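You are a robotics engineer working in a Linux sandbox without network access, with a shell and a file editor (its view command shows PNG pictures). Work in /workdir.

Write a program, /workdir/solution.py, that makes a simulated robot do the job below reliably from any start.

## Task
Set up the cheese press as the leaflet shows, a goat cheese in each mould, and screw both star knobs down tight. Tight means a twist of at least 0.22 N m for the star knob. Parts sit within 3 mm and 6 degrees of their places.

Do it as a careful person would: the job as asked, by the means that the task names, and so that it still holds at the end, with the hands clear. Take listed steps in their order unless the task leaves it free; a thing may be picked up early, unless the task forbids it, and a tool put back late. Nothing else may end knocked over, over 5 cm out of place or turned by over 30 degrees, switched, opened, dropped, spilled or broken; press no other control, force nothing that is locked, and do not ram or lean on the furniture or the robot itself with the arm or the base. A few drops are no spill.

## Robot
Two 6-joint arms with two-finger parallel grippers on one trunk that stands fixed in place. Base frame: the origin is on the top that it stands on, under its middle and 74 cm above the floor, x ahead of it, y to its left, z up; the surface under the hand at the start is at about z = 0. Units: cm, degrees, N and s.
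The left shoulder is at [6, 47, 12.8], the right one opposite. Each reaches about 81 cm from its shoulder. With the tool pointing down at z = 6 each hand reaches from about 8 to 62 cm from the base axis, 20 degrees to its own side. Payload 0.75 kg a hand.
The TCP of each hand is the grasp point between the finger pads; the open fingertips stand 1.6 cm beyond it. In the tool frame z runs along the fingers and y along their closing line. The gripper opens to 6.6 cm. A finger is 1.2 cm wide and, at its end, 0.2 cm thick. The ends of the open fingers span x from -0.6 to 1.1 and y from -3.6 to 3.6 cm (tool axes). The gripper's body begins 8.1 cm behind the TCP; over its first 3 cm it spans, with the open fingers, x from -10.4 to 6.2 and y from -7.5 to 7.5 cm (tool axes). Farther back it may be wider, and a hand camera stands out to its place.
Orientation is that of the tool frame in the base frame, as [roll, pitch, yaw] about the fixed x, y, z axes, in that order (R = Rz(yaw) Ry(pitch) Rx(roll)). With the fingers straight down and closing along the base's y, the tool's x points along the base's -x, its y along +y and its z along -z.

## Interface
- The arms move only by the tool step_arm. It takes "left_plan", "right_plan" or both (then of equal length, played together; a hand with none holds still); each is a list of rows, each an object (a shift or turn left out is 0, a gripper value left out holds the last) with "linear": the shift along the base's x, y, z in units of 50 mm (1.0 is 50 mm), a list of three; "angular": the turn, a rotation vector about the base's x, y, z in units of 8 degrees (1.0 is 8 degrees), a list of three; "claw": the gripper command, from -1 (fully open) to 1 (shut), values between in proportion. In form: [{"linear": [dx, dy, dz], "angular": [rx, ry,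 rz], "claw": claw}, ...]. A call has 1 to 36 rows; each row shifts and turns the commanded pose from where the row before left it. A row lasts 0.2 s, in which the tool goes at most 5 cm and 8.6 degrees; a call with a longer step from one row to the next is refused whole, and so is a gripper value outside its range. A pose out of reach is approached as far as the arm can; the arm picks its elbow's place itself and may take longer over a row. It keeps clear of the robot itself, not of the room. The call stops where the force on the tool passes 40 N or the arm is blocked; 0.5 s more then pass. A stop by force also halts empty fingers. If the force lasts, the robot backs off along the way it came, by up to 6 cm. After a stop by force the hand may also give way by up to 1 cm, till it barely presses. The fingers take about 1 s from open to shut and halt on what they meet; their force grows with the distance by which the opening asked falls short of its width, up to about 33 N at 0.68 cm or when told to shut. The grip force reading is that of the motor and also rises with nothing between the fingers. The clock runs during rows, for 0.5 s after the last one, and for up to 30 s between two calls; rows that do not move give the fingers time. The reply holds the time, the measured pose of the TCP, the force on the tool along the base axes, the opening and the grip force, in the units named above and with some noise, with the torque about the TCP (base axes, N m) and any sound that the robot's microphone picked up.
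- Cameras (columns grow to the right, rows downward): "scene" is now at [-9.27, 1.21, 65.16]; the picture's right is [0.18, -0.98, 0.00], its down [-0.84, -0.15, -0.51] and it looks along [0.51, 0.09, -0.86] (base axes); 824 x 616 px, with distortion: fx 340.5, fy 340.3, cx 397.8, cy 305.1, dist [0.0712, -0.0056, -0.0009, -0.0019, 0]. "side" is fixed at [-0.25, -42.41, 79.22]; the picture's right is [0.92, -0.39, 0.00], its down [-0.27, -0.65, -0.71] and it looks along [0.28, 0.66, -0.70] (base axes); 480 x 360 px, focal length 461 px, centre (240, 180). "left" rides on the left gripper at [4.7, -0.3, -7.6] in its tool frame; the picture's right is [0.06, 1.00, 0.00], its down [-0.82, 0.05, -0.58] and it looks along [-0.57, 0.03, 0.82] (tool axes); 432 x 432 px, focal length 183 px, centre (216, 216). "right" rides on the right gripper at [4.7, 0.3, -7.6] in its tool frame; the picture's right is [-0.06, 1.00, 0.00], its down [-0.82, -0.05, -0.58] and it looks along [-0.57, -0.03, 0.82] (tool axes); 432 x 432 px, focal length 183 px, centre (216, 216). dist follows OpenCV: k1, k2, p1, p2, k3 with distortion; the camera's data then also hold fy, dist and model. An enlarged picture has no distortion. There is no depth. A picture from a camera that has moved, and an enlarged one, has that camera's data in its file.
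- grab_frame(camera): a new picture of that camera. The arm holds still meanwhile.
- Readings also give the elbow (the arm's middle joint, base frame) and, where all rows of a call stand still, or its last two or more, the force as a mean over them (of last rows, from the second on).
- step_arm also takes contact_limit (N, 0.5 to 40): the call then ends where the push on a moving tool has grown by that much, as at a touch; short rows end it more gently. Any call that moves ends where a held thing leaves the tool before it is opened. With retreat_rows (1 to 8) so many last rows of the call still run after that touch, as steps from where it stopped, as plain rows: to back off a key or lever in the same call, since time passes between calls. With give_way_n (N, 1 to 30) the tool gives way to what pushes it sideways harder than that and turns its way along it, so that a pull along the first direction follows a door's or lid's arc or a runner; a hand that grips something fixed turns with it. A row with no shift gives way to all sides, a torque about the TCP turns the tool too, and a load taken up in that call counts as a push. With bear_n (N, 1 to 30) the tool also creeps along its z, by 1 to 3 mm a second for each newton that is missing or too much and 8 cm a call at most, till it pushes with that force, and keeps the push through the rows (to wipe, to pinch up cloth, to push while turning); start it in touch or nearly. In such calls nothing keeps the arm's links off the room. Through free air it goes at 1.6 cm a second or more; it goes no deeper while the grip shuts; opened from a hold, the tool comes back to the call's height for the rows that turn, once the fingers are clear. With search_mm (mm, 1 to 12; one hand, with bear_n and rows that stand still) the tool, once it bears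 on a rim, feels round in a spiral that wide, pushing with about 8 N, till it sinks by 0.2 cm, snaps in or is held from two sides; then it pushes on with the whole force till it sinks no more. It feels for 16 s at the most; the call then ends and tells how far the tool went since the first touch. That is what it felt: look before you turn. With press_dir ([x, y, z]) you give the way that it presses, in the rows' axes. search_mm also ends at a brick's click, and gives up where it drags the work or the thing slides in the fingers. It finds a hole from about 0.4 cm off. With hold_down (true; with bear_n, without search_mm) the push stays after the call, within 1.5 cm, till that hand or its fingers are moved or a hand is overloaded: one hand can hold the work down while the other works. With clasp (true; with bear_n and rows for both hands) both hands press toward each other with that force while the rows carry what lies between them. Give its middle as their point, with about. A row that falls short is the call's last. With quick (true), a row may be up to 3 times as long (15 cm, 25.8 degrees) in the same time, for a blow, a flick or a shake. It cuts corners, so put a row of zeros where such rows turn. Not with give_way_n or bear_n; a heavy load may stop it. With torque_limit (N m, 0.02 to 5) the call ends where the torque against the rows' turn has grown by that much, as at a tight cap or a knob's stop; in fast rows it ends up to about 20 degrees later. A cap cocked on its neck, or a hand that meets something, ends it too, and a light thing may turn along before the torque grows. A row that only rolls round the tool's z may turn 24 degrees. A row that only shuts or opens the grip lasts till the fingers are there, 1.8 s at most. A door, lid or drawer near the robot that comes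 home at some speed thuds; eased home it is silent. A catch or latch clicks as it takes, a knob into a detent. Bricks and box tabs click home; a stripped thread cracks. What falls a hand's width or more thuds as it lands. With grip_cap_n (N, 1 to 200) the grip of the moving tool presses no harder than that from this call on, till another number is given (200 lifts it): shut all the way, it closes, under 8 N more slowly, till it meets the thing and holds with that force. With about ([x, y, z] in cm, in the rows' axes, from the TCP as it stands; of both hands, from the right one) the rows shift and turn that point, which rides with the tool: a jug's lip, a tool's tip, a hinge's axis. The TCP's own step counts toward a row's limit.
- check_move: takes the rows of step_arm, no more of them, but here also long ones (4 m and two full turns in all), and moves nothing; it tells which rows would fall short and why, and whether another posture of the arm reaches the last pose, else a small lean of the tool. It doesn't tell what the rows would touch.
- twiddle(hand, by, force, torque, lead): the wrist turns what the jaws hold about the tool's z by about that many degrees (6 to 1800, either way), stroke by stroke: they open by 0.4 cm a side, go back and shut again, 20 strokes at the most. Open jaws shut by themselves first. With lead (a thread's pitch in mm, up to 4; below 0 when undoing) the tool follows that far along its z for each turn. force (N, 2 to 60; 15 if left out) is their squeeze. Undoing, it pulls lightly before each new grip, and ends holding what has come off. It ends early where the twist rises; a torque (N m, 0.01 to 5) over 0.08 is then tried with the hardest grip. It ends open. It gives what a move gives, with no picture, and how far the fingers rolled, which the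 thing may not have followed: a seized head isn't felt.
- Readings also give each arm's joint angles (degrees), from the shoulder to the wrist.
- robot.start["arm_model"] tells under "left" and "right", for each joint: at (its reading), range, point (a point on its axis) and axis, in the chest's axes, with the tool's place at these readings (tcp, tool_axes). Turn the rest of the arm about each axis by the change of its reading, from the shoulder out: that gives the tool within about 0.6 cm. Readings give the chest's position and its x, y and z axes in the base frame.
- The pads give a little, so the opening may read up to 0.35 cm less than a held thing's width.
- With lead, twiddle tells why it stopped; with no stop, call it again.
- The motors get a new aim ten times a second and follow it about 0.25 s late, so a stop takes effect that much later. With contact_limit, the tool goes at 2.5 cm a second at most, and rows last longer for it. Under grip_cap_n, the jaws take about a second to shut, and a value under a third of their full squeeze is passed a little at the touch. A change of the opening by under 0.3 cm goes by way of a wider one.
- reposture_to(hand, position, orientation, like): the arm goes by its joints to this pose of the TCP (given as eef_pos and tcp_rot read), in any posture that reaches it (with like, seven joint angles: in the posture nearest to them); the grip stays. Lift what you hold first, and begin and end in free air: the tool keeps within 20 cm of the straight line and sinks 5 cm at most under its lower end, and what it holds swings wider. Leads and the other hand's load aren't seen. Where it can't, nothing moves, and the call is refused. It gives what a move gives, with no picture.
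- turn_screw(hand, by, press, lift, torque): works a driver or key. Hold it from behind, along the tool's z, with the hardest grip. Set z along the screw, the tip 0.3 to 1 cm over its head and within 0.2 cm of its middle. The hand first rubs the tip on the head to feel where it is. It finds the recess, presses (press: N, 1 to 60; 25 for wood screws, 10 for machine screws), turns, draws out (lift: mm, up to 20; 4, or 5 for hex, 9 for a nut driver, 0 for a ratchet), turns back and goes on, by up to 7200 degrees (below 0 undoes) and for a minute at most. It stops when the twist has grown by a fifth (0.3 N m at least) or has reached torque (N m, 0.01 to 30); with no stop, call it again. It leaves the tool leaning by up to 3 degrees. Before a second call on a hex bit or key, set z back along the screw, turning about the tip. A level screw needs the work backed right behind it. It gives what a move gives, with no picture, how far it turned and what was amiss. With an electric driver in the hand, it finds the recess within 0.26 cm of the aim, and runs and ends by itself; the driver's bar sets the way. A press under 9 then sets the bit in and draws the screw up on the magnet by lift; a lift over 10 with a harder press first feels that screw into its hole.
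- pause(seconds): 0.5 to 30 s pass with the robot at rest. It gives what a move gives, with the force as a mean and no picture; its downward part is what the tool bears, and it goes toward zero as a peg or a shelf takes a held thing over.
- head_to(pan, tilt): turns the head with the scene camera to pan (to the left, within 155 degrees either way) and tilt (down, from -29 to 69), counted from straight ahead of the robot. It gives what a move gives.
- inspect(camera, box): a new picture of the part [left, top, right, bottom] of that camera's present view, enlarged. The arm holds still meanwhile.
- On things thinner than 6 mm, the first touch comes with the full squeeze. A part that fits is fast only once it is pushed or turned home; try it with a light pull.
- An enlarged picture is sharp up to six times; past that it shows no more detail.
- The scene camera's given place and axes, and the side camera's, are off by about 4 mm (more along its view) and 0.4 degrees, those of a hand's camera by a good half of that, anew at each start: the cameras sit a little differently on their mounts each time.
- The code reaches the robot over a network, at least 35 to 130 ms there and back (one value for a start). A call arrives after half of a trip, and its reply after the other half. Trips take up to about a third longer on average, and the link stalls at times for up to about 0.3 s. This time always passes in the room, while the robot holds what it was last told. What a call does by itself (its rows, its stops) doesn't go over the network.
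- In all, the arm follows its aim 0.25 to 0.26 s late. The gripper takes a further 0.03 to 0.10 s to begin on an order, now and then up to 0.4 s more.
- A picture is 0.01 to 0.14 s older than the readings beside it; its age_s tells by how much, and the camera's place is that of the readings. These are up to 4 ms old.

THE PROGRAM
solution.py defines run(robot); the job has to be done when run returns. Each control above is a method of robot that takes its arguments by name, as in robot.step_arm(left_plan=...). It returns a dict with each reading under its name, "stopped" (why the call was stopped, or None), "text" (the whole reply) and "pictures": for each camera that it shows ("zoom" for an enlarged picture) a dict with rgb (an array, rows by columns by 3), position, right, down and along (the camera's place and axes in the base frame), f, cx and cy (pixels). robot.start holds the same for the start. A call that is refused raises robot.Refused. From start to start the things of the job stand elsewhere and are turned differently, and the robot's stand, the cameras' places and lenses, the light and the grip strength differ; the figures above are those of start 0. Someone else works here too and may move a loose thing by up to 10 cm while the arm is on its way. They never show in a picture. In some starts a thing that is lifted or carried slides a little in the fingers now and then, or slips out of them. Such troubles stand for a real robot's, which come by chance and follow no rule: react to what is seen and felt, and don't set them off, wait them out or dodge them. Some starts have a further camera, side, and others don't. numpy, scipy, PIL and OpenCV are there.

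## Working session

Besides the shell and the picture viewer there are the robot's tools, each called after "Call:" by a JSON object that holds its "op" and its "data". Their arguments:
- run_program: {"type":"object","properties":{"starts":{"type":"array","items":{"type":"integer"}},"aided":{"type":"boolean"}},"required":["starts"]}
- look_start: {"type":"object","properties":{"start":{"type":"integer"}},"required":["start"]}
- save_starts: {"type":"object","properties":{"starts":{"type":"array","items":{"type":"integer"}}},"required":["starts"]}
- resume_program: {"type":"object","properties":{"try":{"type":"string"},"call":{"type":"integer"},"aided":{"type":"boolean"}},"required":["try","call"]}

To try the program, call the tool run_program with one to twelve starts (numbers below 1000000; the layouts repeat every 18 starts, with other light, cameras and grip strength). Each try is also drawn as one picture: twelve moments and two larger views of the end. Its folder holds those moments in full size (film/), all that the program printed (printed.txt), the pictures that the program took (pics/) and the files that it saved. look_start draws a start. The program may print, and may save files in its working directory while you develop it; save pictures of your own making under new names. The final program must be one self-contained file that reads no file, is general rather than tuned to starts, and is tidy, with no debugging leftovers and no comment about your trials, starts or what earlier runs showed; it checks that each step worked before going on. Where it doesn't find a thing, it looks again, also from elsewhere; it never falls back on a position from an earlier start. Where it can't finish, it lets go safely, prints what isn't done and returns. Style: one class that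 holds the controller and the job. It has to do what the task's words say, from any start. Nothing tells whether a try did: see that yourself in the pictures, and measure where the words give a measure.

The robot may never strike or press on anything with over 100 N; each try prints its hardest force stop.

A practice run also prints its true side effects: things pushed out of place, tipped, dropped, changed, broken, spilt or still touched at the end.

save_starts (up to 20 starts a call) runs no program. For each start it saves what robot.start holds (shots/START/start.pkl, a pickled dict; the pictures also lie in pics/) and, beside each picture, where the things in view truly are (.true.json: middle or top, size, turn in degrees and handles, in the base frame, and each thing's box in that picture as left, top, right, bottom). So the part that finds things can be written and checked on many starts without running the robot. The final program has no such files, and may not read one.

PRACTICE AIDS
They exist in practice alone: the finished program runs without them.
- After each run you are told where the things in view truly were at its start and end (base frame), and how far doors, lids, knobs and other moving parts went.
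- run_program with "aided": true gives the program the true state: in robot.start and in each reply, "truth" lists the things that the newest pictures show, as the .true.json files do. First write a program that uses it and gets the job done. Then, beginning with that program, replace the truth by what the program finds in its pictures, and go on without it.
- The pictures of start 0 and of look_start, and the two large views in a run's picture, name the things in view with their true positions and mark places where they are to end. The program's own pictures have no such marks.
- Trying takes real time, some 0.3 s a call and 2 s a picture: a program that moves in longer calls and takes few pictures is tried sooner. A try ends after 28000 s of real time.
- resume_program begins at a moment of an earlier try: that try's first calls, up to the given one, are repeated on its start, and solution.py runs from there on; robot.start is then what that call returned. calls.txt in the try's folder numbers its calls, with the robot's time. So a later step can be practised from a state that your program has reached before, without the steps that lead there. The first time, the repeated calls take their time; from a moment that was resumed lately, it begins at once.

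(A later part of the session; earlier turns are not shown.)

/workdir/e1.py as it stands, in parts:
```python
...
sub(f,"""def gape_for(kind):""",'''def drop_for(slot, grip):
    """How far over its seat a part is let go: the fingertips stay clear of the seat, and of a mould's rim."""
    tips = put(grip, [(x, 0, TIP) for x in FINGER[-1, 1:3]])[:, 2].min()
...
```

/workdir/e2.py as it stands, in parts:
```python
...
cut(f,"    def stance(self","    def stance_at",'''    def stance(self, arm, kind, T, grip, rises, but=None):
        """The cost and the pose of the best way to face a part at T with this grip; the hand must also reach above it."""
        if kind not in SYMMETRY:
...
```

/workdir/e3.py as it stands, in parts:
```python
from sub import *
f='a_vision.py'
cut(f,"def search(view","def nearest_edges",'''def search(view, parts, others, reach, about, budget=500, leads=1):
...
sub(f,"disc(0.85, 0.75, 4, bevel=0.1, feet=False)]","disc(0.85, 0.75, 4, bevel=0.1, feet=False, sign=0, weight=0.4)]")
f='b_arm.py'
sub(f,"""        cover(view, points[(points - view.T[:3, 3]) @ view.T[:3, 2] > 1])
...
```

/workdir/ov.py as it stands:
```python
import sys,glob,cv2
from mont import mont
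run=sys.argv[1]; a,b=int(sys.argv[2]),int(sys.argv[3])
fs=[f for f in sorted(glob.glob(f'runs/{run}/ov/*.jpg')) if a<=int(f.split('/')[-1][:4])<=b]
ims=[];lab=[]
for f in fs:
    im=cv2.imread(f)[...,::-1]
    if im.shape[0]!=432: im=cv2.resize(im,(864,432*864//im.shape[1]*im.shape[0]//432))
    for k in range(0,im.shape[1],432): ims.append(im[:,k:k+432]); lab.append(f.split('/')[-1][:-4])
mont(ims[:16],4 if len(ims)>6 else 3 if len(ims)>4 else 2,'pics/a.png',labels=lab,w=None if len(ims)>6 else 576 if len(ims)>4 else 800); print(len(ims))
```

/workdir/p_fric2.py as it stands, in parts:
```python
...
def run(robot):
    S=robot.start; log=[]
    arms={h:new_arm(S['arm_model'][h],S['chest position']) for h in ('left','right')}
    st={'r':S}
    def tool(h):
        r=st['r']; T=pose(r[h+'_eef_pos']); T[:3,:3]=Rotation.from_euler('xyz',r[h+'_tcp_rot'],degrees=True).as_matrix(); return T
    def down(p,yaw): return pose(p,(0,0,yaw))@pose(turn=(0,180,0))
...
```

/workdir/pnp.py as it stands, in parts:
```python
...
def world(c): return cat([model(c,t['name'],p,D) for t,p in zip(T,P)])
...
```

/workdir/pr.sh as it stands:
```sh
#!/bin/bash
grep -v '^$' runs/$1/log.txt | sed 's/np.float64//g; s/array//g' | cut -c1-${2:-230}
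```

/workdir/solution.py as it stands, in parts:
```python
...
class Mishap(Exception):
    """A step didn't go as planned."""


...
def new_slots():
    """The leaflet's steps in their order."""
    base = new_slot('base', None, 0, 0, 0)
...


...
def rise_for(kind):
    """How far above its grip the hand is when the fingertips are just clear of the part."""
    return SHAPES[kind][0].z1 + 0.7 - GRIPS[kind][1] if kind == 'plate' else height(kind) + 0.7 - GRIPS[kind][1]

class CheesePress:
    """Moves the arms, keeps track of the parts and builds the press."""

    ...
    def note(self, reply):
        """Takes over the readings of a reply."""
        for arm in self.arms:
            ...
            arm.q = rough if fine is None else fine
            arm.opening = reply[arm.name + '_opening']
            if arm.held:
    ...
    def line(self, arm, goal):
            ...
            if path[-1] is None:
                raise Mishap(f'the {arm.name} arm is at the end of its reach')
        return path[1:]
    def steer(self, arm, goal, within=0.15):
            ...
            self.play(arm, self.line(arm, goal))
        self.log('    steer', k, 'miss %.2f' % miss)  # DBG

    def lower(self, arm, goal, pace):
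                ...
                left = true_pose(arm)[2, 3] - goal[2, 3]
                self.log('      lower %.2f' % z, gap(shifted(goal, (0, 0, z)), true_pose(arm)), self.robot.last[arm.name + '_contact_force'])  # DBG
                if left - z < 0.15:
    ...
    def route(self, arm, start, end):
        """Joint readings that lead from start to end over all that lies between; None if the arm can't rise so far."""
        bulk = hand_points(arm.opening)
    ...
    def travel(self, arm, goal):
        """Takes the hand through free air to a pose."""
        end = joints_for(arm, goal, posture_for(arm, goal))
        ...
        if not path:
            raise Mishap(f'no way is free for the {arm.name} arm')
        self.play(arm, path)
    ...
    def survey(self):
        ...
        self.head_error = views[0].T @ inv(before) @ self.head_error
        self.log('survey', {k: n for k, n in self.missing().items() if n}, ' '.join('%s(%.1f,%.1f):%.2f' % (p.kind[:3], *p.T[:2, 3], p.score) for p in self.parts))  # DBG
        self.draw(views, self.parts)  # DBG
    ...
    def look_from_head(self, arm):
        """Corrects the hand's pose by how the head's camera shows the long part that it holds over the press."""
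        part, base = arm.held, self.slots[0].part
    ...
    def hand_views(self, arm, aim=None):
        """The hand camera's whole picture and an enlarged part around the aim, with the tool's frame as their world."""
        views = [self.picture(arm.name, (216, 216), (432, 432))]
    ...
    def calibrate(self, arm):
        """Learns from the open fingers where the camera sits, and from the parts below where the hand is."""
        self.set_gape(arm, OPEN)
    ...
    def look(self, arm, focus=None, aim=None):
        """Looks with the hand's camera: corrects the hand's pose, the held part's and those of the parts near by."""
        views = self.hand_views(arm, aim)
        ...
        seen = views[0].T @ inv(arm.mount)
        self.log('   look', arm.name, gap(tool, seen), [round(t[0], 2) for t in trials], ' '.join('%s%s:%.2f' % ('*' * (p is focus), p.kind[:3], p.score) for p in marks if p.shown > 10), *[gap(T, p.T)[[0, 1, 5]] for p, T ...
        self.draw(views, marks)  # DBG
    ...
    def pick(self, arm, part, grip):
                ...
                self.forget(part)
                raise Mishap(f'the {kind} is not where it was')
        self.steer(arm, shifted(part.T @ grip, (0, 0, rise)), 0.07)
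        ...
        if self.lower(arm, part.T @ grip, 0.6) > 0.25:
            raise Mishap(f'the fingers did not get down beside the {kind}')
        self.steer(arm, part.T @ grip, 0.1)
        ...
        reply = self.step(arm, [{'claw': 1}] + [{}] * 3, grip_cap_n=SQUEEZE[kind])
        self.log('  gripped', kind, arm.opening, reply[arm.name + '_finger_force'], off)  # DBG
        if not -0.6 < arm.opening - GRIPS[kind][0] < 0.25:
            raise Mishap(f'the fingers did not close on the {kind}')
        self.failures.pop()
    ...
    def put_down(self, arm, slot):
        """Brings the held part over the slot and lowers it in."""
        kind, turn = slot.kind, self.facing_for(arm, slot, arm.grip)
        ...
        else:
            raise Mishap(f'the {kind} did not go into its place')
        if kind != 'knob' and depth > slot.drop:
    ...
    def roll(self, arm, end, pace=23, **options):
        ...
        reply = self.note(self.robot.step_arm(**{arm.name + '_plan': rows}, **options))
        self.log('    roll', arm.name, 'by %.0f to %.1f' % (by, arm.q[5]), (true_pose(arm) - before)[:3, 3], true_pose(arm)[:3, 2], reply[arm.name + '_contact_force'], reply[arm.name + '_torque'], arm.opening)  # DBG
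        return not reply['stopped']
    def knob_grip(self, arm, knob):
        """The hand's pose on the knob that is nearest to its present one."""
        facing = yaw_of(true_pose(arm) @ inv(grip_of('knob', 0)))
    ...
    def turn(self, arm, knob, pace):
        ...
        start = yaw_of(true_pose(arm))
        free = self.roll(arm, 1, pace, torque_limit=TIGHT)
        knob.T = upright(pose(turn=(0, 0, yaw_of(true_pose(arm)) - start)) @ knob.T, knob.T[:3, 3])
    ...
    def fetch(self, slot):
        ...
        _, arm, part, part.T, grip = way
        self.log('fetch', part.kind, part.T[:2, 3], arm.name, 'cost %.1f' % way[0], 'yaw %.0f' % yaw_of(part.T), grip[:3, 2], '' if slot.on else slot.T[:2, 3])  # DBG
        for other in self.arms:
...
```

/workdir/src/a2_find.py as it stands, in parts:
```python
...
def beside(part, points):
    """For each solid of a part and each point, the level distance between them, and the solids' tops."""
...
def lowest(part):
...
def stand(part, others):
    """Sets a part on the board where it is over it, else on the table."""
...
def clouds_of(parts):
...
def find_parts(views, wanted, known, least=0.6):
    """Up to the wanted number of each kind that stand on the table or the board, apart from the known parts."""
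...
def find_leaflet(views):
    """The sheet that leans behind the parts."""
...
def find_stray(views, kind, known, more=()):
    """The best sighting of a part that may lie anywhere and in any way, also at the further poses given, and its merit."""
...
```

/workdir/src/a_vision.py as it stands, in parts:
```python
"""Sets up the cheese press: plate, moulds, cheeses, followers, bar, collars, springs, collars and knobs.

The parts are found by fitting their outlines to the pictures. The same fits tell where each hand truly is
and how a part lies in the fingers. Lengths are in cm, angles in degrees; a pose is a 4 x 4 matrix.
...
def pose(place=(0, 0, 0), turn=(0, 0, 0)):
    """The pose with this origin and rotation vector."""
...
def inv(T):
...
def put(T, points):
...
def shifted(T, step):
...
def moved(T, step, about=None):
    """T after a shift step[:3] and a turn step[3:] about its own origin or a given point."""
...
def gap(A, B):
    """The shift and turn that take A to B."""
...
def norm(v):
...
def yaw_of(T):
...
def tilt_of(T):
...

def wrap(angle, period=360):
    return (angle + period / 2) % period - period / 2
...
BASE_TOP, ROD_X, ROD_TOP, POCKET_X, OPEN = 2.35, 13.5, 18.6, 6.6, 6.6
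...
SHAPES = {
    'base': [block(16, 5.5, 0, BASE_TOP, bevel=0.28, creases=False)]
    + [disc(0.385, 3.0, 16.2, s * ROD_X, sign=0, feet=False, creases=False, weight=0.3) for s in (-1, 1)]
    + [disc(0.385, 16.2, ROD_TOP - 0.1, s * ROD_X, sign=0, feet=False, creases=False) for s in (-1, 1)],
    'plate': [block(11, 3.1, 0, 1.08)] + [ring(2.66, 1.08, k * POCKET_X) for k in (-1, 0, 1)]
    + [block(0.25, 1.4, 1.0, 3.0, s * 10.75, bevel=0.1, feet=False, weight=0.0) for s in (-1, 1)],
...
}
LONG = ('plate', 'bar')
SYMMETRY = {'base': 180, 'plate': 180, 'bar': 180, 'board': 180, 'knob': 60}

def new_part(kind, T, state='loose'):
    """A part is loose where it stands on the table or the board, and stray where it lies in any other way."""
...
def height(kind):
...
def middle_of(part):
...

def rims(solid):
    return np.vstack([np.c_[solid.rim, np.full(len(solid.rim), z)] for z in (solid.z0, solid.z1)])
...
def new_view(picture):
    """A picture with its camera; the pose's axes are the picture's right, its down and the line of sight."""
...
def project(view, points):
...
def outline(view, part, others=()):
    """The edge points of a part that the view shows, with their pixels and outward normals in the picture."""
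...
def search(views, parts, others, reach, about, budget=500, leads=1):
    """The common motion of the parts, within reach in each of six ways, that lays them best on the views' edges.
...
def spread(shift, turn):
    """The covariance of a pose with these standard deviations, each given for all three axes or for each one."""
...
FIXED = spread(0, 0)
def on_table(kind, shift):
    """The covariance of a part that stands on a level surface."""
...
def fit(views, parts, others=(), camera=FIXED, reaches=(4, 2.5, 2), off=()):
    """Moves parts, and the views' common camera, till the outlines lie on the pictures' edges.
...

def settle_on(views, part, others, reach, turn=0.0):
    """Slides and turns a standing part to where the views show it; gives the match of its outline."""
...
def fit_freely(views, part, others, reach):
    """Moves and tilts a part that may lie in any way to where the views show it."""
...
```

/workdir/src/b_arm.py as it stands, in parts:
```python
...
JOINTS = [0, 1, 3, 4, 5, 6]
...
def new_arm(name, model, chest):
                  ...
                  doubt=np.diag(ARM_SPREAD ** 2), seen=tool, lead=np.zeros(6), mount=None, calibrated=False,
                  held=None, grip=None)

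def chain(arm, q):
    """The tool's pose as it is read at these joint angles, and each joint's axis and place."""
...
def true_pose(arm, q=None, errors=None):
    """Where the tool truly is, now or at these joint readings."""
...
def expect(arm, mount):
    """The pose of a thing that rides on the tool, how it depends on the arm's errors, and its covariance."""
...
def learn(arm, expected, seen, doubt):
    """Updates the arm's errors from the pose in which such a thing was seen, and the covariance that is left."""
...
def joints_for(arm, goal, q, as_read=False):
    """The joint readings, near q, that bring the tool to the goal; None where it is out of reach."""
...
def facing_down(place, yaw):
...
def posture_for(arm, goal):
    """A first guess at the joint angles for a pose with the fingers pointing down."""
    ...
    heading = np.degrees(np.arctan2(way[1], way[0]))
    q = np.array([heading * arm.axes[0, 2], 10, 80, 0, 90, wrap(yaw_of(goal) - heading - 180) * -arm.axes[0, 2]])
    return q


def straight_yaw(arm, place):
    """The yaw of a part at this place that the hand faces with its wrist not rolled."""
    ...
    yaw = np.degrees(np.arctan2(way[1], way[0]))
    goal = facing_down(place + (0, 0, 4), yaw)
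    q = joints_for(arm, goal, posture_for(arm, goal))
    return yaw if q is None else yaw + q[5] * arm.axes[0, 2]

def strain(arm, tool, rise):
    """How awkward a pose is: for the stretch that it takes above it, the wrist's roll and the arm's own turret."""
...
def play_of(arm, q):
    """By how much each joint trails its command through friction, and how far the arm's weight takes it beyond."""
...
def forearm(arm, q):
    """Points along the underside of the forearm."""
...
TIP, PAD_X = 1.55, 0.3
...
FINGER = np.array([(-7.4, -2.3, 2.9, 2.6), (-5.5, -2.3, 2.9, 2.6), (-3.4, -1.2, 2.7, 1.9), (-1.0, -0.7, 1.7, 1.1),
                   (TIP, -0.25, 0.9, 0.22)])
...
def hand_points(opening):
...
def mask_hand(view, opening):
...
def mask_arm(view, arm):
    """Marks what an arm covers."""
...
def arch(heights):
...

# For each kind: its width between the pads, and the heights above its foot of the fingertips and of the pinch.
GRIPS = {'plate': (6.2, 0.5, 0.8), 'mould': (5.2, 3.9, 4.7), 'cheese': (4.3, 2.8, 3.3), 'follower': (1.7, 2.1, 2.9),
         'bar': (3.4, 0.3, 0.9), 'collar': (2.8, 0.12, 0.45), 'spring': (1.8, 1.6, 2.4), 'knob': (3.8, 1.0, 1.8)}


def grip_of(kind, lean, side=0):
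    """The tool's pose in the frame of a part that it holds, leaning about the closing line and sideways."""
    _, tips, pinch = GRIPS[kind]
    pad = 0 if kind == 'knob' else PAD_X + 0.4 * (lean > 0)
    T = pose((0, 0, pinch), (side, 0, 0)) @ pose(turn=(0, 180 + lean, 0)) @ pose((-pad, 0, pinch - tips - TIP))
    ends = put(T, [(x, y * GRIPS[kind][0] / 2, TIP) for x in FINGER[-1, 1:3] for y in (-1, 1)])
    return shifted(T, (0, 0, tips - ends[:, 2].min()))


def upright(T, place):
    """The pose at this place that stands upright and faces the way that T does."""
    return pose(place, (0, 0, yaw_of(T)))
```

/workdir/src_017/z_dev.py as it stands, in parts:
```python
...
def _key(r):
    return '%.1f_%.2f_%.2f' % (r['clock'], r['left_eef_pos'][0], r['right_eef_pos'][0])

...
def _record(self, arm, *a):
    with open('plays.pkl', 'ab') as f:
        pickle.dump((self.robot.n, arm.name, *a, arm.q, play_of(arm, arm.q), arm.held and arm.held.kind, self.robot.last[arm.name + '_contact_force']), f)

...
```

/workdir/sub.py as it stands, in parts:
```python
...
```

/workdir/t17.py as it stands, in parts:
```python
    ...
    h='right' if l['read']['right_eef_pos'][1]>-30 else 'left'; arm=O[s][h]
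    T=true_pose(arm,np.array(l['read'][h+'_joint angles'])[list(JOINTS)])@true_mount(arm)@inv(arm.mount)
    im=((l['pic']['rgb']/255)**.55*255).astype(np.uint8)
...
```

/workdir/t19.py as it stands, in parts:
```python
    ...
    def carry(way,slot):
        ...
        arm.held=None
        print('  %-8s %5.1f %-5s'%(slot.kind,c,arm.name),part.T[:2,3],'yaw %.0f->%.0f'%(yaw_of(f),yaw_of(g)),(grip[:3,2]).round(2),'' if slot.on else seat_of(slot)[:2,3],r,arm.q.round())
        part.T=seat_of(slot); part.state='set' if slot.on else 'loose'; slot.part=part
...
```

```bash
cd /workdir; for s in 0 1; do ./pr.sh 015_start$s 150 | awk '/checkpoint mould/{exit} {print}' | tail -22; echo; done; python3 ov.py 015_start1 45 69
```

```text
  35   49     steer 1 miss 0.17
  37   49    look right [ 0.12  0.14 -0.07  0.13  0.05  0.2 ] [0.71] bas:0.96 boa:0.64 mou:0.55 mou:0.54 che:0.84 che:0.83 che:0.94 spr:0.44 spr:0.55 
  40   52     steer 3 miss 0.09
  41   53       lower 0.56 [-0.11 -0.06 -0.14  0.21 -0.06  0.28] [-2.7, -4.1, 0.9]
  42   54       lower 0.00 [ 0.06 -0.04  0.03  0.1  -0.07  0.28] [-4.0, -6.3, 2.3]
  42   54     steer 0 miss 0.08
  43   56   gripped plate 6.14 22.4 [ 0.03 -0.06 -0.04]
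  46   57     in hand [ 0.02 -0.02  0.01 -0.1   0.3   0.31] 0.96 0.96 304
  46   57    look right [-0.04 -0.04 -0.04 -0.03 -0.08 -0.04] [0.65] bas:0.94 boa:0.69 mou:0.63 mou:0.55 che:0.73 che:0.79 che:0.88 fol:0.38 spr:0.42 
  48   63     in hand [-0.01 -0.    0.03 -0.03 -0.03 -0.07] 0.94 0.94 176
  48   63    look right [-0.04 -0.05 -0.1   0.07 -0.1  -0.13] [0.76] bas:0.96 boa:0.92 mou:0.63 mou:0.61 che:1.00 che:0.97 fol:0.67 fol:0.84
  51   66     steer 3 miss 0.10
  52   66     in hand [ 0.01  0.   -0.02  0.07  0.1  -0.05] 0.94 0.94 176
  52   66    look right [ 0.01  0.01  0.07 -0.2  -0.14  0.09] [0.74] bas:0.84 boa:1.00 mou:0.60 mou:0.51 che:0.93 che:0.85 fol:0.66 fol:0.70
  54   66    head [-0.02 -0.06  0.07  0.06  0.   -0.22] 0.57 0.78
  62   73     steer 7 miss 0.21
  63   74       lower 0.41 [-0.   -0.08 -0.05 -0.23 -0.04  0.2 ] [-3.3, -11.3, -0.8]
  64   75       lower 0.20 [ 0.01  0.07 -0.05  0.39 -0.13  0.06] [0.8, 4.9, 7.1]
  65   76       lower 0.00 [ 0.01  0.07  0.16  0.49 -0.12  0.06] [-2.0, -8.6, 1.0]
  66   76       lower 0.00 [ 0.02  0.05  0.16  0.38 -0.04  0.08] [-3.3, -10.3, 0.7]
  66   76   entered plate 0 left 0.16
  71   80    look right [-0.13  0.31 -0.35  0.42  0.3  -0.05] [0.66] bas:0.63 boa:0.99 mou:0.64 mou:0.45 che:1.00 che:0.95 fol:0.66 fol:0.74 *pla:0.64

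  27   33    look right [ 0.08 -0.12  0.02 -0.04  0.02  0.13] [0.67] bas:0.74 *pla:0.91 bar:1.00 boa:0.88 mou:0.49 mou:0.71 mou:0.67 che:0.82 che:0.60
  34   39     steer 7 miss 0.04
  35   40       lower 0.85 [-0.16  0.06  0.2   0.3  -0.11  0.28] [1.0, 2.2, 4.2]
  36   40       lower 0.85 [-0.11 -0.13 -0.21 -0.02  0.47 -0.03] [-6.9, -8.0, 0.7]
  37   41       lower 0.43 [ 0.1   0.06  0.06  0.41 -0.11 -0.12] [-3.4, -5.4, 2.4]
  38   42       lower 0.00 [ 0.17 -0.05  0.09  0.11 -0.22 -0.04] [1.5, 2.7, 3.9]
  39   43     steer 1 miss 0.09
  40   44   gripped plate 6.16 24.7 [ 0.06 -0.07  0.05]
  43   46     in hand [-0.03 -0.02 -0.09  0.26 -0.11 -0.22] 0.93 0.93 300
  43   46    look right [ 0.    0.15 -0.07  0.05 -0.06 -0.05] [0.68] bas:0.92 bar:1.00 boa:0.86 mou:0.56 mou:0.71 mou:0.64 che:0.89 che:0.93 che:0.79 
  45   49     in hand [-0.   -0.    0.01 -0.    0.06 -0.  ] 0.97 0.97 175
  45   49    look right [ 0.01  0.06 -0.03 -0.02  0.01  0.02] [0.69] bas:0.84 boa:0.95 mou:0.43 mou:0.62 mou:0.61 che:0.85 che:0.93 che:0.94 fol:0.61 
  50   54     steer 5 miss 0.16
  51   54     in hand [ 0.01 -0.   -0.02 -0.03  0.07  0.03] 0.98 0.98 174
  51   54    look right [-0.   -0.   -0.04  0.11 -0.02 -0.08] [0.66] bas:0.79 boa:0.66 mou:0.54 mou:0.59 mou:0.56 che:0.92 che:0.98 che:0.91 fol:0.78
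  53   54    head [-0.01  0.1  -0.02  0.02  0.01 -0.03] 0.64 0.78
  61   61     steer 7 miss 0.26
  62   62       lower 0.22 [-0.07 -0.08  0.24 -0.05  0.08  0.08] [-3.9, -10.0, -1.7]
  63   62       lower 0.22 [ 0.08  0.13  0.08  0.32 -0.17  0.15] [-1.9, -7.2, 1.5]
  64   63       lower 0.00 [ 0.08  0.2   0.15  0.53 -0.09 -0.03] [-1.4, -4.2, 1.8]
  64   63   entered plate 0 left 0.15
  69   67    look right [-0.05  0.16 -0.27  0.3   0.05 -0.15] [0.63] bas:0.61 *pla:0.61 boa:0.85 mou:0.53 mou:0.63 mou:0.55 che:0.93 che:0.95 che:0.88

8
```

View /workdir/pics/a.png

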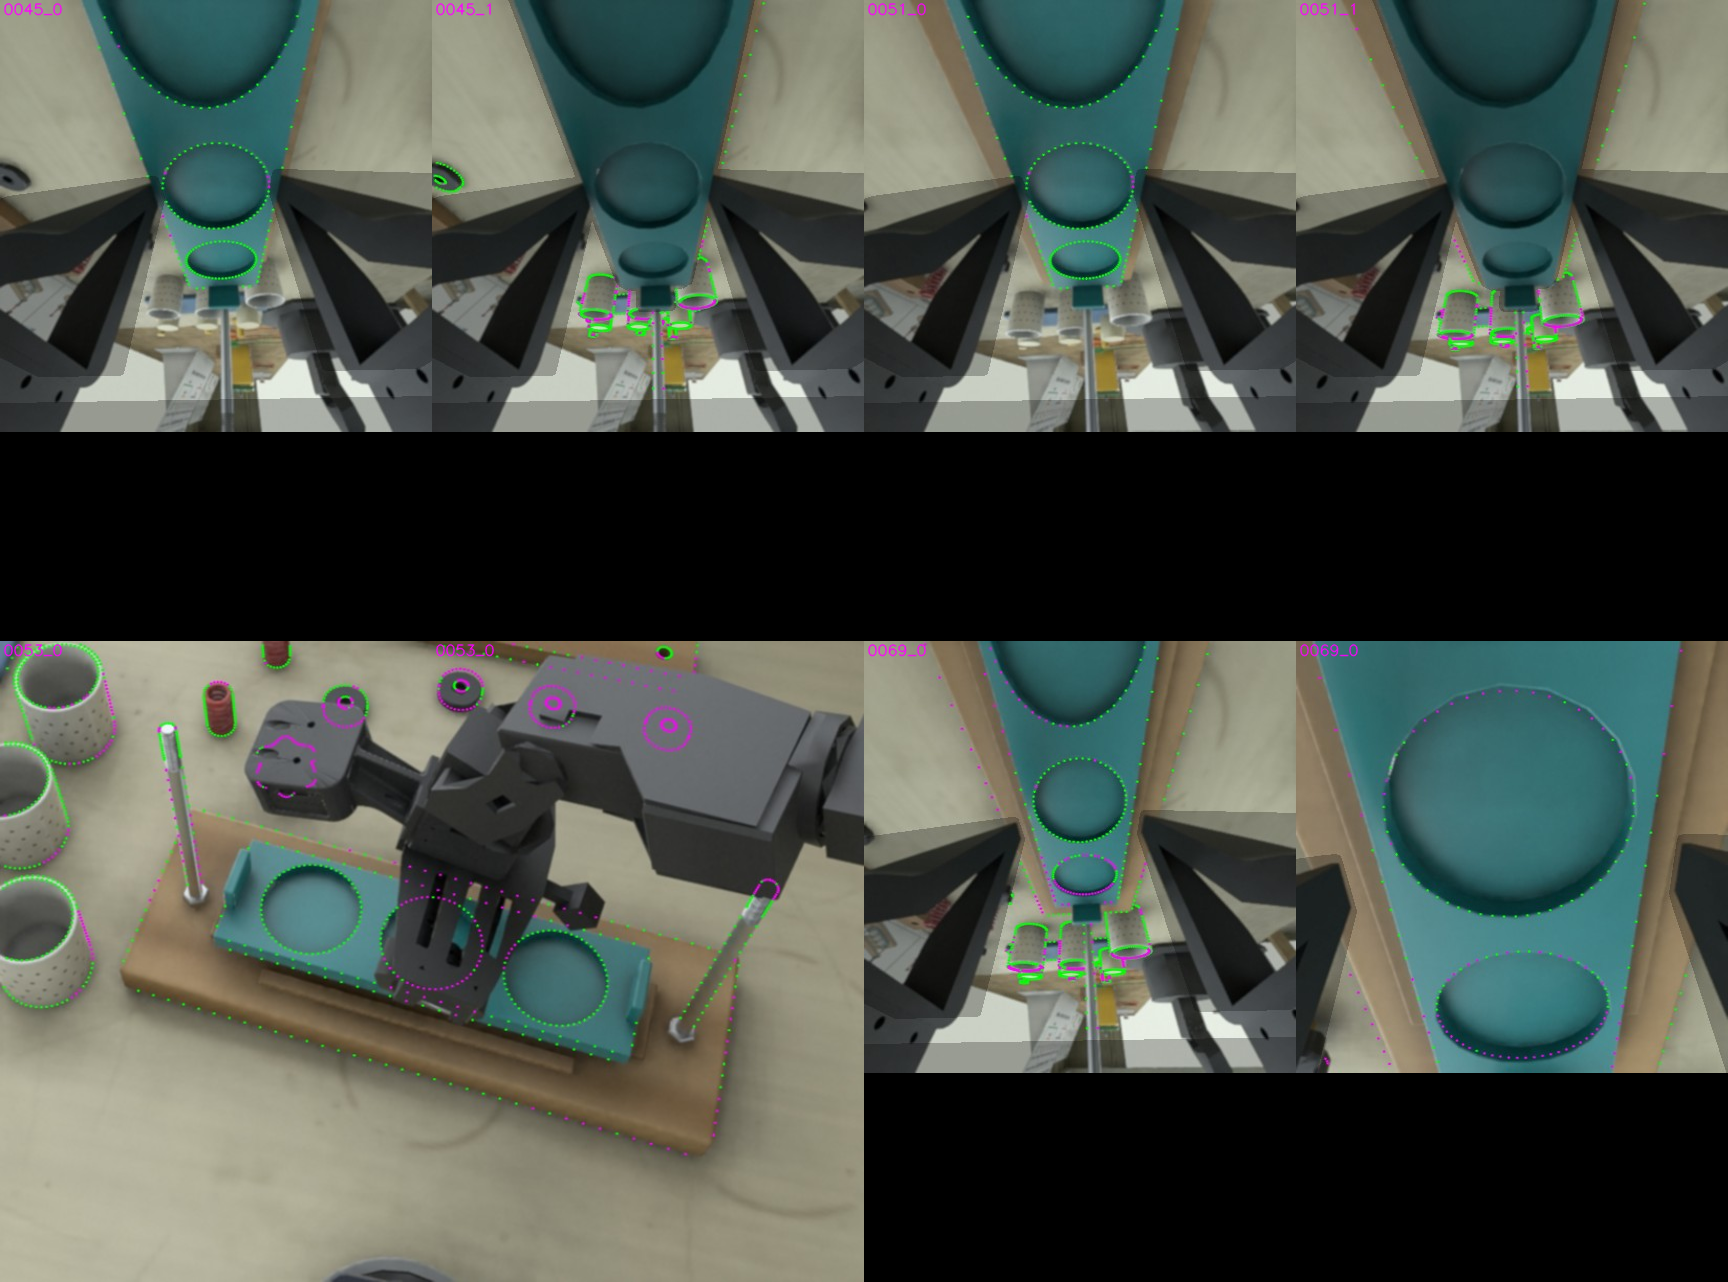

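```bash
cd /workdir; python3 - <<'E'
from sub import *
cut('b_arm.py','# For each kind: its width between the pads',None,'''# For each kind: its width between the pads, and the heights above its foot of the fingertips and of the pinch.
GRIPS = {'plate': (6.2, 0.5, 0.8), 'mould': (5.2, 3.2, 4.1), 'cheese': (4.3, 2.3, 3.0), 'follower': (1.7, 1.9, 2.8),
         'bar': (3.4, 0.25, 0.9), 'collar': (2.8, 0.12, 0.45), 'spring': (1.8, 1.6, 2.4), 'knob': (3.8, 1.0, 1.8)}
SQUEEZE = dict(plate=25, mould=14, cheese=5, follower=20, bar=33, collar=20, spring=14, knob=20)
# The tilt from which a part safely falls upright.
RIGHTS_FROM = dict(plate=0, mould=22, cheese=25, follower=35, bar=0, collar=40, spring=12, knob=8)


def fingertips(tool, kind):
    """The corners of the fingertips of a hand that is shut on a part."""
    return put(tool, [(x, y * GRIPS[kind][0] / 2, TIP) for x in FINGER[-1, 1:3] for y in (-1, 1)])


def gape_for(kind):
    return min(GRIPS[kind][0] + (0.9 if kind == 'bar' else 1.4), OPEN)


def grip_of(kind, lean, side=0):
    """The tool's pose in the frame of a part that it holds, leaning about the closing line and sideways."""
    _, tips, pinch = GRIPS[kind]
    pad = 0 if kind == 'knob' else PAD_X + 0.4 * (lean > 0)
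    T = pose((0, 0, pinch), (side, 0, 0)) @ pose(turn=(0, 180 + lean, 0)) @ pose((-pad, 0, pinch - tips - TIP))
    return shifted(T, (0, 0, tips - fingertips(T, kind)[:, 2].min()))


def waist_grip(kind, lean):
    """A slanting grip across the middle of a round part, with which the hand can stand it up."""
    waist = GRIPS[kind][2] if kind in ('follower', 'knob') else height(kind) / 2
    return pose((0, 0, waist), (0, 180 + lean, 0)) @ pose((-PAD_X, 0, min(GRIPS[kind][0] / 4, 0.9) - TIP))


def grips_for(kind, on_table, lying):
    """The grips that suit a part, each with a cost."""
    leans = {'knob': (0, -10, -20) if on_table else (0,), 'bar': (0, -8, -16, -24, -32)}.get(kind, (0, -10, -20, -30, 15, 22))
    sides = (0, -5, 5, -9, 9) if kind == 'bar' else (0,)
    grips = [((lean / 15) ** 2 + (side / 10) ** 2, grip_of(kind, lean, side)) for lean in leans for side in sides]
    if lying and on_table and kind not in LONG:
        grips += [(2, waist_grip(kind, way * lean)) for way in (-1, 1) for lean in (42, 50, 58, 66, 78)]
    return grips


def tipped(kind, grip):
    """The pose in which a part is set on the table: on its edge, where the hand would else lean too far."""
    lean = np.degrees(np.arctan2(-grip[0, 2], -grip[2, 2]))
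    over = np.clip(lean - np.clip(lean, -32, 32), -RIGHTS_FROM[kind], RIGHTS_FROM[kind])
    part = new_part(kind, pose(turn=(0, -over, 0)))
    return shifted(part.T, (0, 0, -lowest(part)))


def askew(grip):
    """Whether a held part lies off the axis that the wrist rolls about."""
    return norm(grip[:2, 3]) > 0.3 or tilt_of(grip) < 174
''')
sub('a_vision.py','''def wrap(angle''','''def upright(T, place):
    """The pose at this place that stands upright and faces the way that T does."""
    return pose(place, (0, 0, yaw_of(T)))


def wrap(angle''')
sub('a_vision.py',"LONG = ('plate', 'bar')\n","LONG, REVERSIBLE = ('plate', 'bar'), ('cheese', 'bar', 'collar', 'spring')\n")
sub('a_vision.py','''def rims(solid)''','''def overturned(part):
    """The pose of a part with its foot and top exchanged."""
    return part.T @ pose((0, 0, height(part.kind)), (180, 0, 0))


def rims(solid)''')
sub('a_vision.py','''def settle_on(''','''def share_found(parts):
    """The share of these parts' outlines that their last fit found."""
    return sum(p.score * p.shown for p in parts) / max(sum(p.shown for p in parts), 12)


def settle_on(''')
E
cat > src/c_job.py <<'E'


# ---------------------------------------------------------------- the job

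WANTED = dict(base=1, plate=1, bar=1, board=1, mould=3, cheese=3, follower=3, spring=2, knob=2, collar=4)
PARK = {'left': (30, 49, 28), 'right': (32, -40, 28)}
OVERVIEWS = {'left': [(28, 26, 25), (24, 36, 24), (34, 22, 24)], 'right': [(27, -10, 25), (22, -16, 25), (32, -16, 24)]}
HEAD_POSES = [(12, 56), (2, 61), (22, 51)]
MIDDLE_AIMS = [(30, 31, 3), (30, -3, 3)]
OUTER_AIMS = [(8, 20, 0), (8, -16, 0), (32, -30, 0), (50, 45, 0), (50, -15, 0)]
SEARCH_PLACES = [(32, -6, 4), (32, 12, 4), (22, 26, 4), (11, 10, 4), (14, -14, 4), (42, 28, 4), (30, 42, 4), (40, -18, 4)]
# Offsets along and across the press, and turns, with which a part is offered to its slot.
OFFERS = [(0, 0, 0), (0, 0, 0), (0, 0.13, 0), (0, -0.13, 0), (0.13, 0, 0.4), (-0.13, 0, -0.4)]
SWEEP, PITCH, TIGHT = 165, 0.125, 0.32
PATIENCE = 14


class Mishap(Exception):
    """A step didn't go as planned."""


def new_slot(kind, on, T, mouth=0.0, drop=0.1):
    """A place for a part, on another one or on the table. It is entered at the height mouth, and let go at drop."""
    return Record(kind=kind, on=on, T=T, mouth=mouth, drop=drop, part=None, turns=0.0, stops=0)


def new_slots():
    """The leaflet's steps in their order."""
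    base = new_slot('base', None, pose())
    plate = new_slot('plate', base, pose((0, 0, 2.4)), 0.6)
    moulds = [new_slot('mould', plate, pose((k * POCKET_X, 0, 0.42)), 0.68) for k in (1, 0, -1)]
    slots = [base, plate] + moulds
    slots += [new_slot('cheese', mould, pose((0, 0, 0.4)), 5.2) for mould in moulds]
    slots += [new_slot('follower', mould, pose((0, 0, 4.2)), 1.4, 0.2) for mould in moulds]
    z = 11.0
    for kind, thickness in (('bar', 1.6), ('collar', 0.8), ('spring', 3.6), ('collar', 0.8)):
        slots += [new_slot(kind, base, pose((k * ROD_X, 0, z)), ROD_TOP - z) for k in ((0,) if kind == 'bar' else (1, -1))]
        z += thickness
    return slots + [new_slot('knob', base, pose((k * ROD_X, 0, ROD_TOP)), 0, -0.25) for k in (1, -1)]


def seat_of(slot):
    return slot.on.part.T @ slot.T if slot.on else slot.T


def drop_for(slot, grip):
    """How far over its seat a part is let go: the fingertips stay clear of the seat, and of a mould's rim."""
    return max(slot.drop, 0.2 - fingertips(grip, slot.kind)[:, 2].min() + slot.mouth * (slot.kind == 'cheese'))


def rise_for(part, grip):
    """How far above its grip the hand is when the fingertips are just clear of the part."""
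    points = part_points(part.kind)
    return put(part.T, points[np.abs(points[:, 0]) < 5])[:, 2].max() + 0.7 - fingertips(part.T @ grip, part.kind)[:, 2].min()


class CheesePress:
    """Moves the arms, keeps track of the parts and builds the press."""

    def __init__(self, robot):
        self.robot = robot
        self.arms = [new_arm(name, robot.start['arm_model'][name], robot.start['chest position']) for name in PARK]
        self.slots = new_slots()
        self.parts = []
        self.fixtures = [new_part('turret', pose((*arm.shoulder[:2], 0))) for arm in self.arms] + [new_part('trunk', pose())]
        self.head = self.head_doubt = self.sheet = None
        self.failures = []
        self.note(robot.start)

    # ------------------------------------------------------------ what is where

    def standing(self):
        return [p for p in self.parts if p.state != 'held']

    def obstacles(self, but=None):
        return [p for p in self.standing() + self.fixtures if p is not but]

    def press_parts(self):
        return [p for p in self.parts if p.state in ('anchor', 'set')]

    def missing(self):
        return {kind: n - sum(p.kind == kind for p in self.parts) for kind, n in WANTED.items()}

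    def forget(self, part):
        self.parts = [p for p in self.parts if p is not part]

    def open_slots(self):
        """The empty slots of the leaflet's present step."""
        for _, step in itertools.groupby(self.slots, lambda slot: slot.kind):
            empty = [slot for slot in step if not slot.part]
            if empty:
                return empty
        return []

    def left_to_do(self):
        return ([f'a {slot.kind} is not in its place' for slot in self.slots if not slot.part]
                + ['a knob is not tight' for slot in self.slots[-2:] if slot.stops < 2])

    # ------------------------------------------------------------ moving

    def note(self, reply):
        """Takes over the readings of a reply."""
        for arm in self.arms:
            tool = pose(reply[arm.name + '_eef_pos'])
            tool[:3, :3] = Rotation.from_euler('xyz', reply[arm.name + '_tcp_rot'], degrees=True).as_matrix()
            rough = np.array(reply[arm.name + '_joint angles'])[JOINTS]
            fine = joints_for(arm, tool, rough, as_read=True)
            arm.q = rough if fine is None else fine
            arm.opening, arm.twist = reply[arm.name + '_opening'], abs(reply[arm.name + '_torque'][2])
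            if arm.held and arm.opening < GRIPS[arm.held.kind][0] - 0.8:
                self.forget(arm.held)
                arm.held = None
            if arm.held:
                arm.held.T = true_pose(arm) @ inv(arm.grip)
        return reply

    def step(self, arm, rows, **options):
        """Plays rows; tells whether they ran to their end. Only a limit on the torque may stop them."""
        held = arm.held
        stopped = self.note(self.robot.step_arm(**{arm.name + '_plan': rows}, **options))['stopped']
        if stopped:
            arm.lead = play_of(arm, arm.q)[1]
        if held and not arm.held:
            raise Mishap(f'the {held.kind} has slipped out of the fingers')
        if stopped and not ('torque_limit' in options and 'torque' in stopped):
            raise Mishap(f'the {arm.name} arm was stopped: {stopped}')
        return not stopped

    def play(self, arm, path):
        """Leads the arm through these joint readings; the commands allow for the joints' friction and sag.

        It gives by how much the joints stay behind beyond their friction.
        """
        half, sag = play_of(arm, arm.q)
        q, lead = arm.q, arm.lead
        last, rows = chain(arm, q + lead - sag)[0], []
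        for target in path:
            half, sag = play_of(arm, target)
            q, lead = target, np.clip(np.clip(lead, -half, half) + (target - q) * half / 0.04, -half, half)
            aim = chain(arm, q + lead - sag)[0]
            way = gap(last, aim)
            n = int(max(norm(way[:3]) / 3.5, norm(way[3:]) / 8)) + 1
            rows += [{'linear': (way[:3] / 5 / n).tolist(), 'angular': (way[3:] / 8 / n).tolist()}] * n
            last = aim
        q0, lead0 = arm.q, arm.lead  # DBG
        for k in range(0, len(rows), 36):
            self.step(arm, rows[k:k + 36])
        self.record(arm, q0, lead0, q, lead, len(rows), False)  # DBG
        lead = q + lead - arm.q
        arm.lead = np.clip(lead, -half, half)
        return lead - arm.lead

    def line(self, arm, goal):
        """The joint readings along the straight way to a pose, as far as the arm reaches."""
        start, path = true_pose(arm), [arm.q]
        way = gap(start, goal)
        n = int(max(norm(way[:3]) / 1.2, norm(way[3:]) / 6)) + 1
        for k in range(1, n + 1):
            q = joints_for(arm, moved(start, way * k / n), path[-1])
            if q is None:
                break
            path.append(q)
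        return path[1:] or path

    def steer(self, arm, goal, within=0.15):
        """Goes straight to a pose, and corrects till the fingers, or what they hold, are that near their places."""
        points = np.array([(0, y * arm.opening / 2, TIP) for y in (-1, 1)])
        if arm.held:
            points = put(inv(arm.grip), rims(SHAPES[arm.held.kind][0]))
        for k in range(9):
            now = true_pose(arm)
            miss = max(np.linalg.norm((put(goal, points) - put(now, points)) * (1, 1, 0.5), axis=1).max(),
                       0.07 * norm(gap(now, goal)[3:]))
            if miss < within * (1 + 0.15 * k) or k == 8:
                break
            self.play(arm, self.line(arm, goal))
        self.log('    steer', k, 'miss %.2f' % miss)  # DBG
        if miss > within + 0.4:
            raise Mishap(f'the {arm.name} hand does not get to its place')

    def lower(self, arm, goal, pace):
        """Lowers the hand in short steps to a pose, and eases off where something holds it up. It gives the height left."""
        left = true_pose(arm)[2, 3] - goal[2, 3]
        for z in np.linspace(left, 0, int(abs(left) / pace) + 2)[1:]:
            behind = 0
            for _ in range(2):
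                behind += self.play(arm, self.line(arm, shifted(goal, (0, 0, z))))
                left = true_pose(arm)[2, 3] - goal[2, 3]
                self.log('      lower %.2f' % z, gap(shifted(goal, (0, 0, z)), true_pose(arm)), self.robot.last[arm.name + '_contact_force'])  # DBG
                if not 0.15 < left - z < 0.4:
                    break
            if left - z > 0.15:
                arm.lead += behind
                self.play(arm, [arm.q])
                break
        return left

    def rise(self, arm, by):
        self.play(arm, self.line(arm, shifted(true_pose(arm), (0, 0, by))))

    def route(self, arm, start, end):
        """Joint readings that lead from start to end over all that lies between; None if the arm can't rise so far."""
        bulk = hand_points(arm.opening)
        if arm.held:
            bulk = np.vstack([bulk, put(inv(arm.grip), part_points(arm.held.kind))])
        postures = np.linspace(start, end, int((np.abs(end - start) / (3, 3, 3, 6, 6, 7)).max()) + 3)
        tools = [true_pose(arm, q) for q in postures]
        points = np.array([np.vstack([put(T, bulk), forearm(arm, q)]) for T, q in zip(tools, postures)])
        need = np.pad(lifts(points, self.obstacles(), 1.5), 1)
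        heights = arch(np.max([need[:-2], need[1:-1], need[2:]], 0))
        up, down = (np.linspace(0, h, int(h / 1.5) + 2)[1:] if h else [] for h in heights[[0, -1]])
        stops = [(0, h) for h in up] + list(enumerate(heights)) + [(-1, heights[-1] - h) for h in [0, *down]]
        path = []
        for k, h in stops:
            path.append(joints_for(arm, shifted(tools[k], (0, 0, h)), postures[k]) if h else postures[k])
            if path[-1] is None:
                return None
        return path

    def travel(self, arm, goal):
        """Takes the hand through free air to a pose."""
        end = posture_at(arm, goal)
        if end is None:
            raise Mishap(f'the {arm.name} arm is at the end of its reach')
        path = self.route(arm, arm.q, end)
        ends = [(true_pose(arm), arm.q), (goal, end)]
        for far, angle, (T, q) in itertools.product((7, 14), range(0, 360, 45), ends):
            if path:
                break
            via = joints_for(arm, shifted(T, put(pose(turn=(0, 0, angle)), (far, 0, 0))), q)
            legs = via is not None and (self.route(arm, arm.q, via), self.route(arm, via, end))
            path = legs and all(legs) and legs[0] + legs[1]
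            self.log('    via', far, angle, bool(path))  # DBG
        if not path:
            raise Mishap(f'no way is free for the {arm.name} arm')
        self.play(arm, path)

    def park(self, arm):
        if norm(true_pose(arm)[:3, 3] - PARK[arm.name]) > 4:
            self.travel(arm, facing_down(PARK[arm.name], 0))

    def ready(self, arm):
        """Gets the other arm out of this one's way, and has this one learn its errors if it hasn't yet."""
        for other in self.arms:
            if other is not arm:
                self.park(other)
        if not arm.calibrated:
            self.calibrate(arm)

    def set_gape(self, arm, opening):
        arm.shut = False
        self.step(arm, [{'claw': 1 - 2 * min(opening / OPEN, 1)}])

    def grab(self, arm, kind, force):
        """Shuts the fingers; tells whether they have met a thing as wide as this kind."""
        arm.shut = True
        self.step(arm, [{'claw': 1}] + [{}] * 3, grip_cap_n=force)
        self.log('  gripped', kind, arm.opening, self.robot.last[arm.name + '_finger_force'])  # DBG
        return -0.6 < arm.opening - GRIPS[kind][0] < 0.25

    # ------------------------------------------------------------ seeing with the head

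    def picture(self, camera, middle, size):
        box = [round(float(m + side * s / 2)) for side in (-1, 1) for m, s in zip(middle, size)]
        return new_view(self.robot.inspect(camera=camera, box=box)['pictures']['zoom'])

    def head_views(self, aims, zoom=2.9):
        """Enlarged pictures around these places, without what the arms and the leaflet cover."""
        size = np.array(self.head.free.shape[::-1])
        half = size / zoom / 2
        views = [self.picture('scene', np.clip(project(self.head, aim), half, size - half), 2 * half) for aim in aims]
        for view in views:
            view.T = self.head.T
            cover(view, clouds_of(p for p in self.fixtures if p.kind == 'turret'))
            if self.sheet:
                cover(view, [put(self.sheet.T, [(x, y, 0) for x in (0, 30) for y in (-21, 21)])])
            for arm in self.arms:
                mask_arm(view, arm)
        return views

    def find_press(self):
        """Finds the leaflet, the base and the parts, and corrects the pose of the head's camera by them."""
        for arm in self.arms:
            self.park(arm)
        for pan, tilt in HEAD_POSES:
            self.note(self.robot.head_to(pan=pan, tilt=tilt))
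            self.head, self.sheet = new_view(self.robot.grab_frame(camera='scene')['pictures']['scene']), None
            sheet = find_leaflet(self.head_views(MIDDLE_AIMS))
            self.sheet = sheet if sheet.score > 0.5 else None
            views = self.head_views(MIDDLE_AIMS)
            parts = find_parts(views, WANTED, [], 0.45)
            base = next((p for p in parts if p.kind == 'base'), None)
            if base:
                break
        else:
            raise Mishap('the base is not to be seen')
        for reaches in ((7, 5, 4), (3, 2)):
            fit(views, [(p, on_table(p.kind, 0.5)) for p in parts], parts, spread((0, 0, 0.6), (0.4, 0.4, 0)), reaches)
        self.head.T, self.head_doubt = views[0].T, spread(0.3, 0.25)
        base.T = pose(base.T[:3, 3], (0, 0, wrap(yaw_of(base.T) + 90, 180) - 90))
        base.state, self.slots[0].part, self.parts = 'anchor', base, parts
        edge = max(put(p.T, part_points(p.kind))[:, 0].max() for p in parts)
        foot = upright(sheet.T, sheet.T[:3, 3]) if self.sheet else pose((edge + 1.3, sheet.T[1, 3], 0))
        self.fixtures.append(new_part('leaflet', foot))
        self.log('leaflet', foot[:2, 3], round(sheet.score, 2))  # DBG
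        self.track_press(self.press_views(ROD_TOP))
        self.survey()

    def press_views(self, top):
        """Close views of both ends of the press, up to this height."""
        return self.head_views(put(self.slots[0].part.T, [(k * 0.8 * ROD_X, 0, top / 2 + 1) for k in (-1, 1)]), 5)

    def track_press(self, views):
        """Follows the press, which may slide on the table, and refines the pose of the head's camera by it."""
        base, press = self.slots[0].part, self.press_parts()

        def carry(motion):
            for part in press:
                part.T = motion @ part.T
        before, eye = base.T, self.head.T  # DBG
        motion, match = search(views, press, self.parts, (1.5, 1.5, 0, 0, 0, 6), base.T[:3, 3], 1500, 3)
        if match < 0.3:
            for found in find_parts(views, {'base': 1}, [], 0.45):
                turn = wrap(yaw_of(found.T) - yaw_of(base.T), 180)
                motion = pose(found.T[:3, 3], (0, 0, turn)) @ pose(-base.T[:3, 3])
        carry(motion)
        start = base.T
        doubt = fit(views, [(base, on_table('base', 0.2))], self.parts, self.head_doubt, (6, 4, 3, 2))[0]
        motion, base.T = base.T @ inv(start), start
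        self.log('   press', gap(before, motion @ start), gap(eye, views[0].T), round(match, 2), round(base.score, 2))  # DBG
        if base.score < 0.3:
            raise Mishap('the base is not to be seen')
        carry(motion)
        self.head.T, self.head_doubt = views[0].T, doubt + spread(0.01, 0.01)
        self.draw(views, press)  # DBG

    def survey(self):
        """Takes stock with the head's camera: follows the press and the parts, and looks for those that are gone."""
        for arm in self.arms:
            self.park(arm)
        views = self.head_views(MIDDLE_AIMS)
        self.track_press(views)
        for part in [p for p in self.parts if p.state in ('loose', 'stray')]:
            seen = new_part(part.kind, part.T)
            doubt = on_table(part.kind, 0.3) if part.state == 'loose' else spread(0.1, 1)
            fit(views, [(seen, doubt)], [seen if p is part else p for p in self.parts], reaches=(5, 4, 3, 2))
            if seen.shown > 15 and seen.score < (0.4 if part.kind == 'board' or part.checked else 0.6):
                self.log('   gone', part.kind, part.T[:3, 3], round(seen.score, 2))  # DBG
                self.forget(part)
            elif seen.shown > 15 and part.state == 'loose':
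                part.T, part.score = seen.T, seen.score
        self.find_missing(views, GRIPS)
        self.log('survey', {k: n for k, n in self.missing().items() if n}, ' '.join('%s(%.1f,%.1f):%.2f' % (p.kind[:3] + '?' * (p.state == 'stray'), *p.T[:2, 3], p.score) for p in self.parts if p.state != 'set'))  # DBG
        self.draw(views, self.parts)  # DBG

    def find_missing(self, views, kinds, hints=()):
        """Adds the missing parts of these kinds that the views show, standing or lying in any way."""
        self.parts += find_parts(views, {k: n for k, n in self.missing().items() if k in (*kinds, 'board')}, self.standing(), 0.72)
        for kind in kinds:
            seats = [shifted(seat_of(s), (0, 0, z)) for s in self.open_slots() if s.kind == kind for z in (0, s.mouth)]
            while self.missing()[kind]:
                part, merit = find_stray(views, kind, self.standing(), [*hints, *seats])
                self.log('   stray', kind, round(merit, 2), *([middle_of(part), part.T[:3, 2]] if part else []))  # DBG
                if merit < 0.68:
                    break
                self.parts.append(part)

    def look_from_head(self, arm):
        """Corrects the hand's pose by how the head's camera shows the long part that it holds over the press."""
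        part = arm.held
        views = self.press_views(part.T[2, 3])
        self.track_press(views)
        arm.doubt[14:, 14:] += spread(0.12, 0.25)
        expected = expect(arm, inv(arm.grip))
        part.T = search(views, [part], self.parts, (0.9, 0.9, 0, 0, 0, 2), part.T[:3, 3], 1500, 2)[0] @ part.T
        off = np.r_[np.zeros(6), gap(expected.T, part.T)]
        doubt = fit(views, [(part, expected.doubt)], self.parts, reaches=(7, 5, 3, 2), off=off)[1]
        self.log('   head', gap(expected.T, part.T), round(part.score, 2), round(part.shown))  # DBG
        self.draw(views, [part])  # DBG
        if part.score > 0.45:
            learn(arm, expected, part.T, doubt)
        part.T = true_pose(arm) @ inv(arm.grip)

    # ------------------------------------------------------------ seeing with a hand

    def hand_views(self, arm, aim=None):
        """The hand camera's whole picture and an enlarged part around the aim, with the tool's frame as their world."""
        views = [self.picture(arm.name, (216, 216), (432, 432))]
        if arm.mount is None:
            arm.mount = inv(chain(arm, arm.q)[0]) @ views[0].T
        views[0].T = arm.mount
        if aim is not None:
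            middle = np.clip(project(views[0], put(inv(true_pose(arm)), aim)), 80, 352)
            views.append(self.picture(arm.name, middle, (160, 160)))
            views[1].T = arm.mount
        return views

    def calibrate(self, arm):
        """Learns from the open fingers where the camera sits, and from the parts below where the hand is."""
        self.set_gape(arm, OPEN)
        for place in OVERVIEWS[arm.name]:
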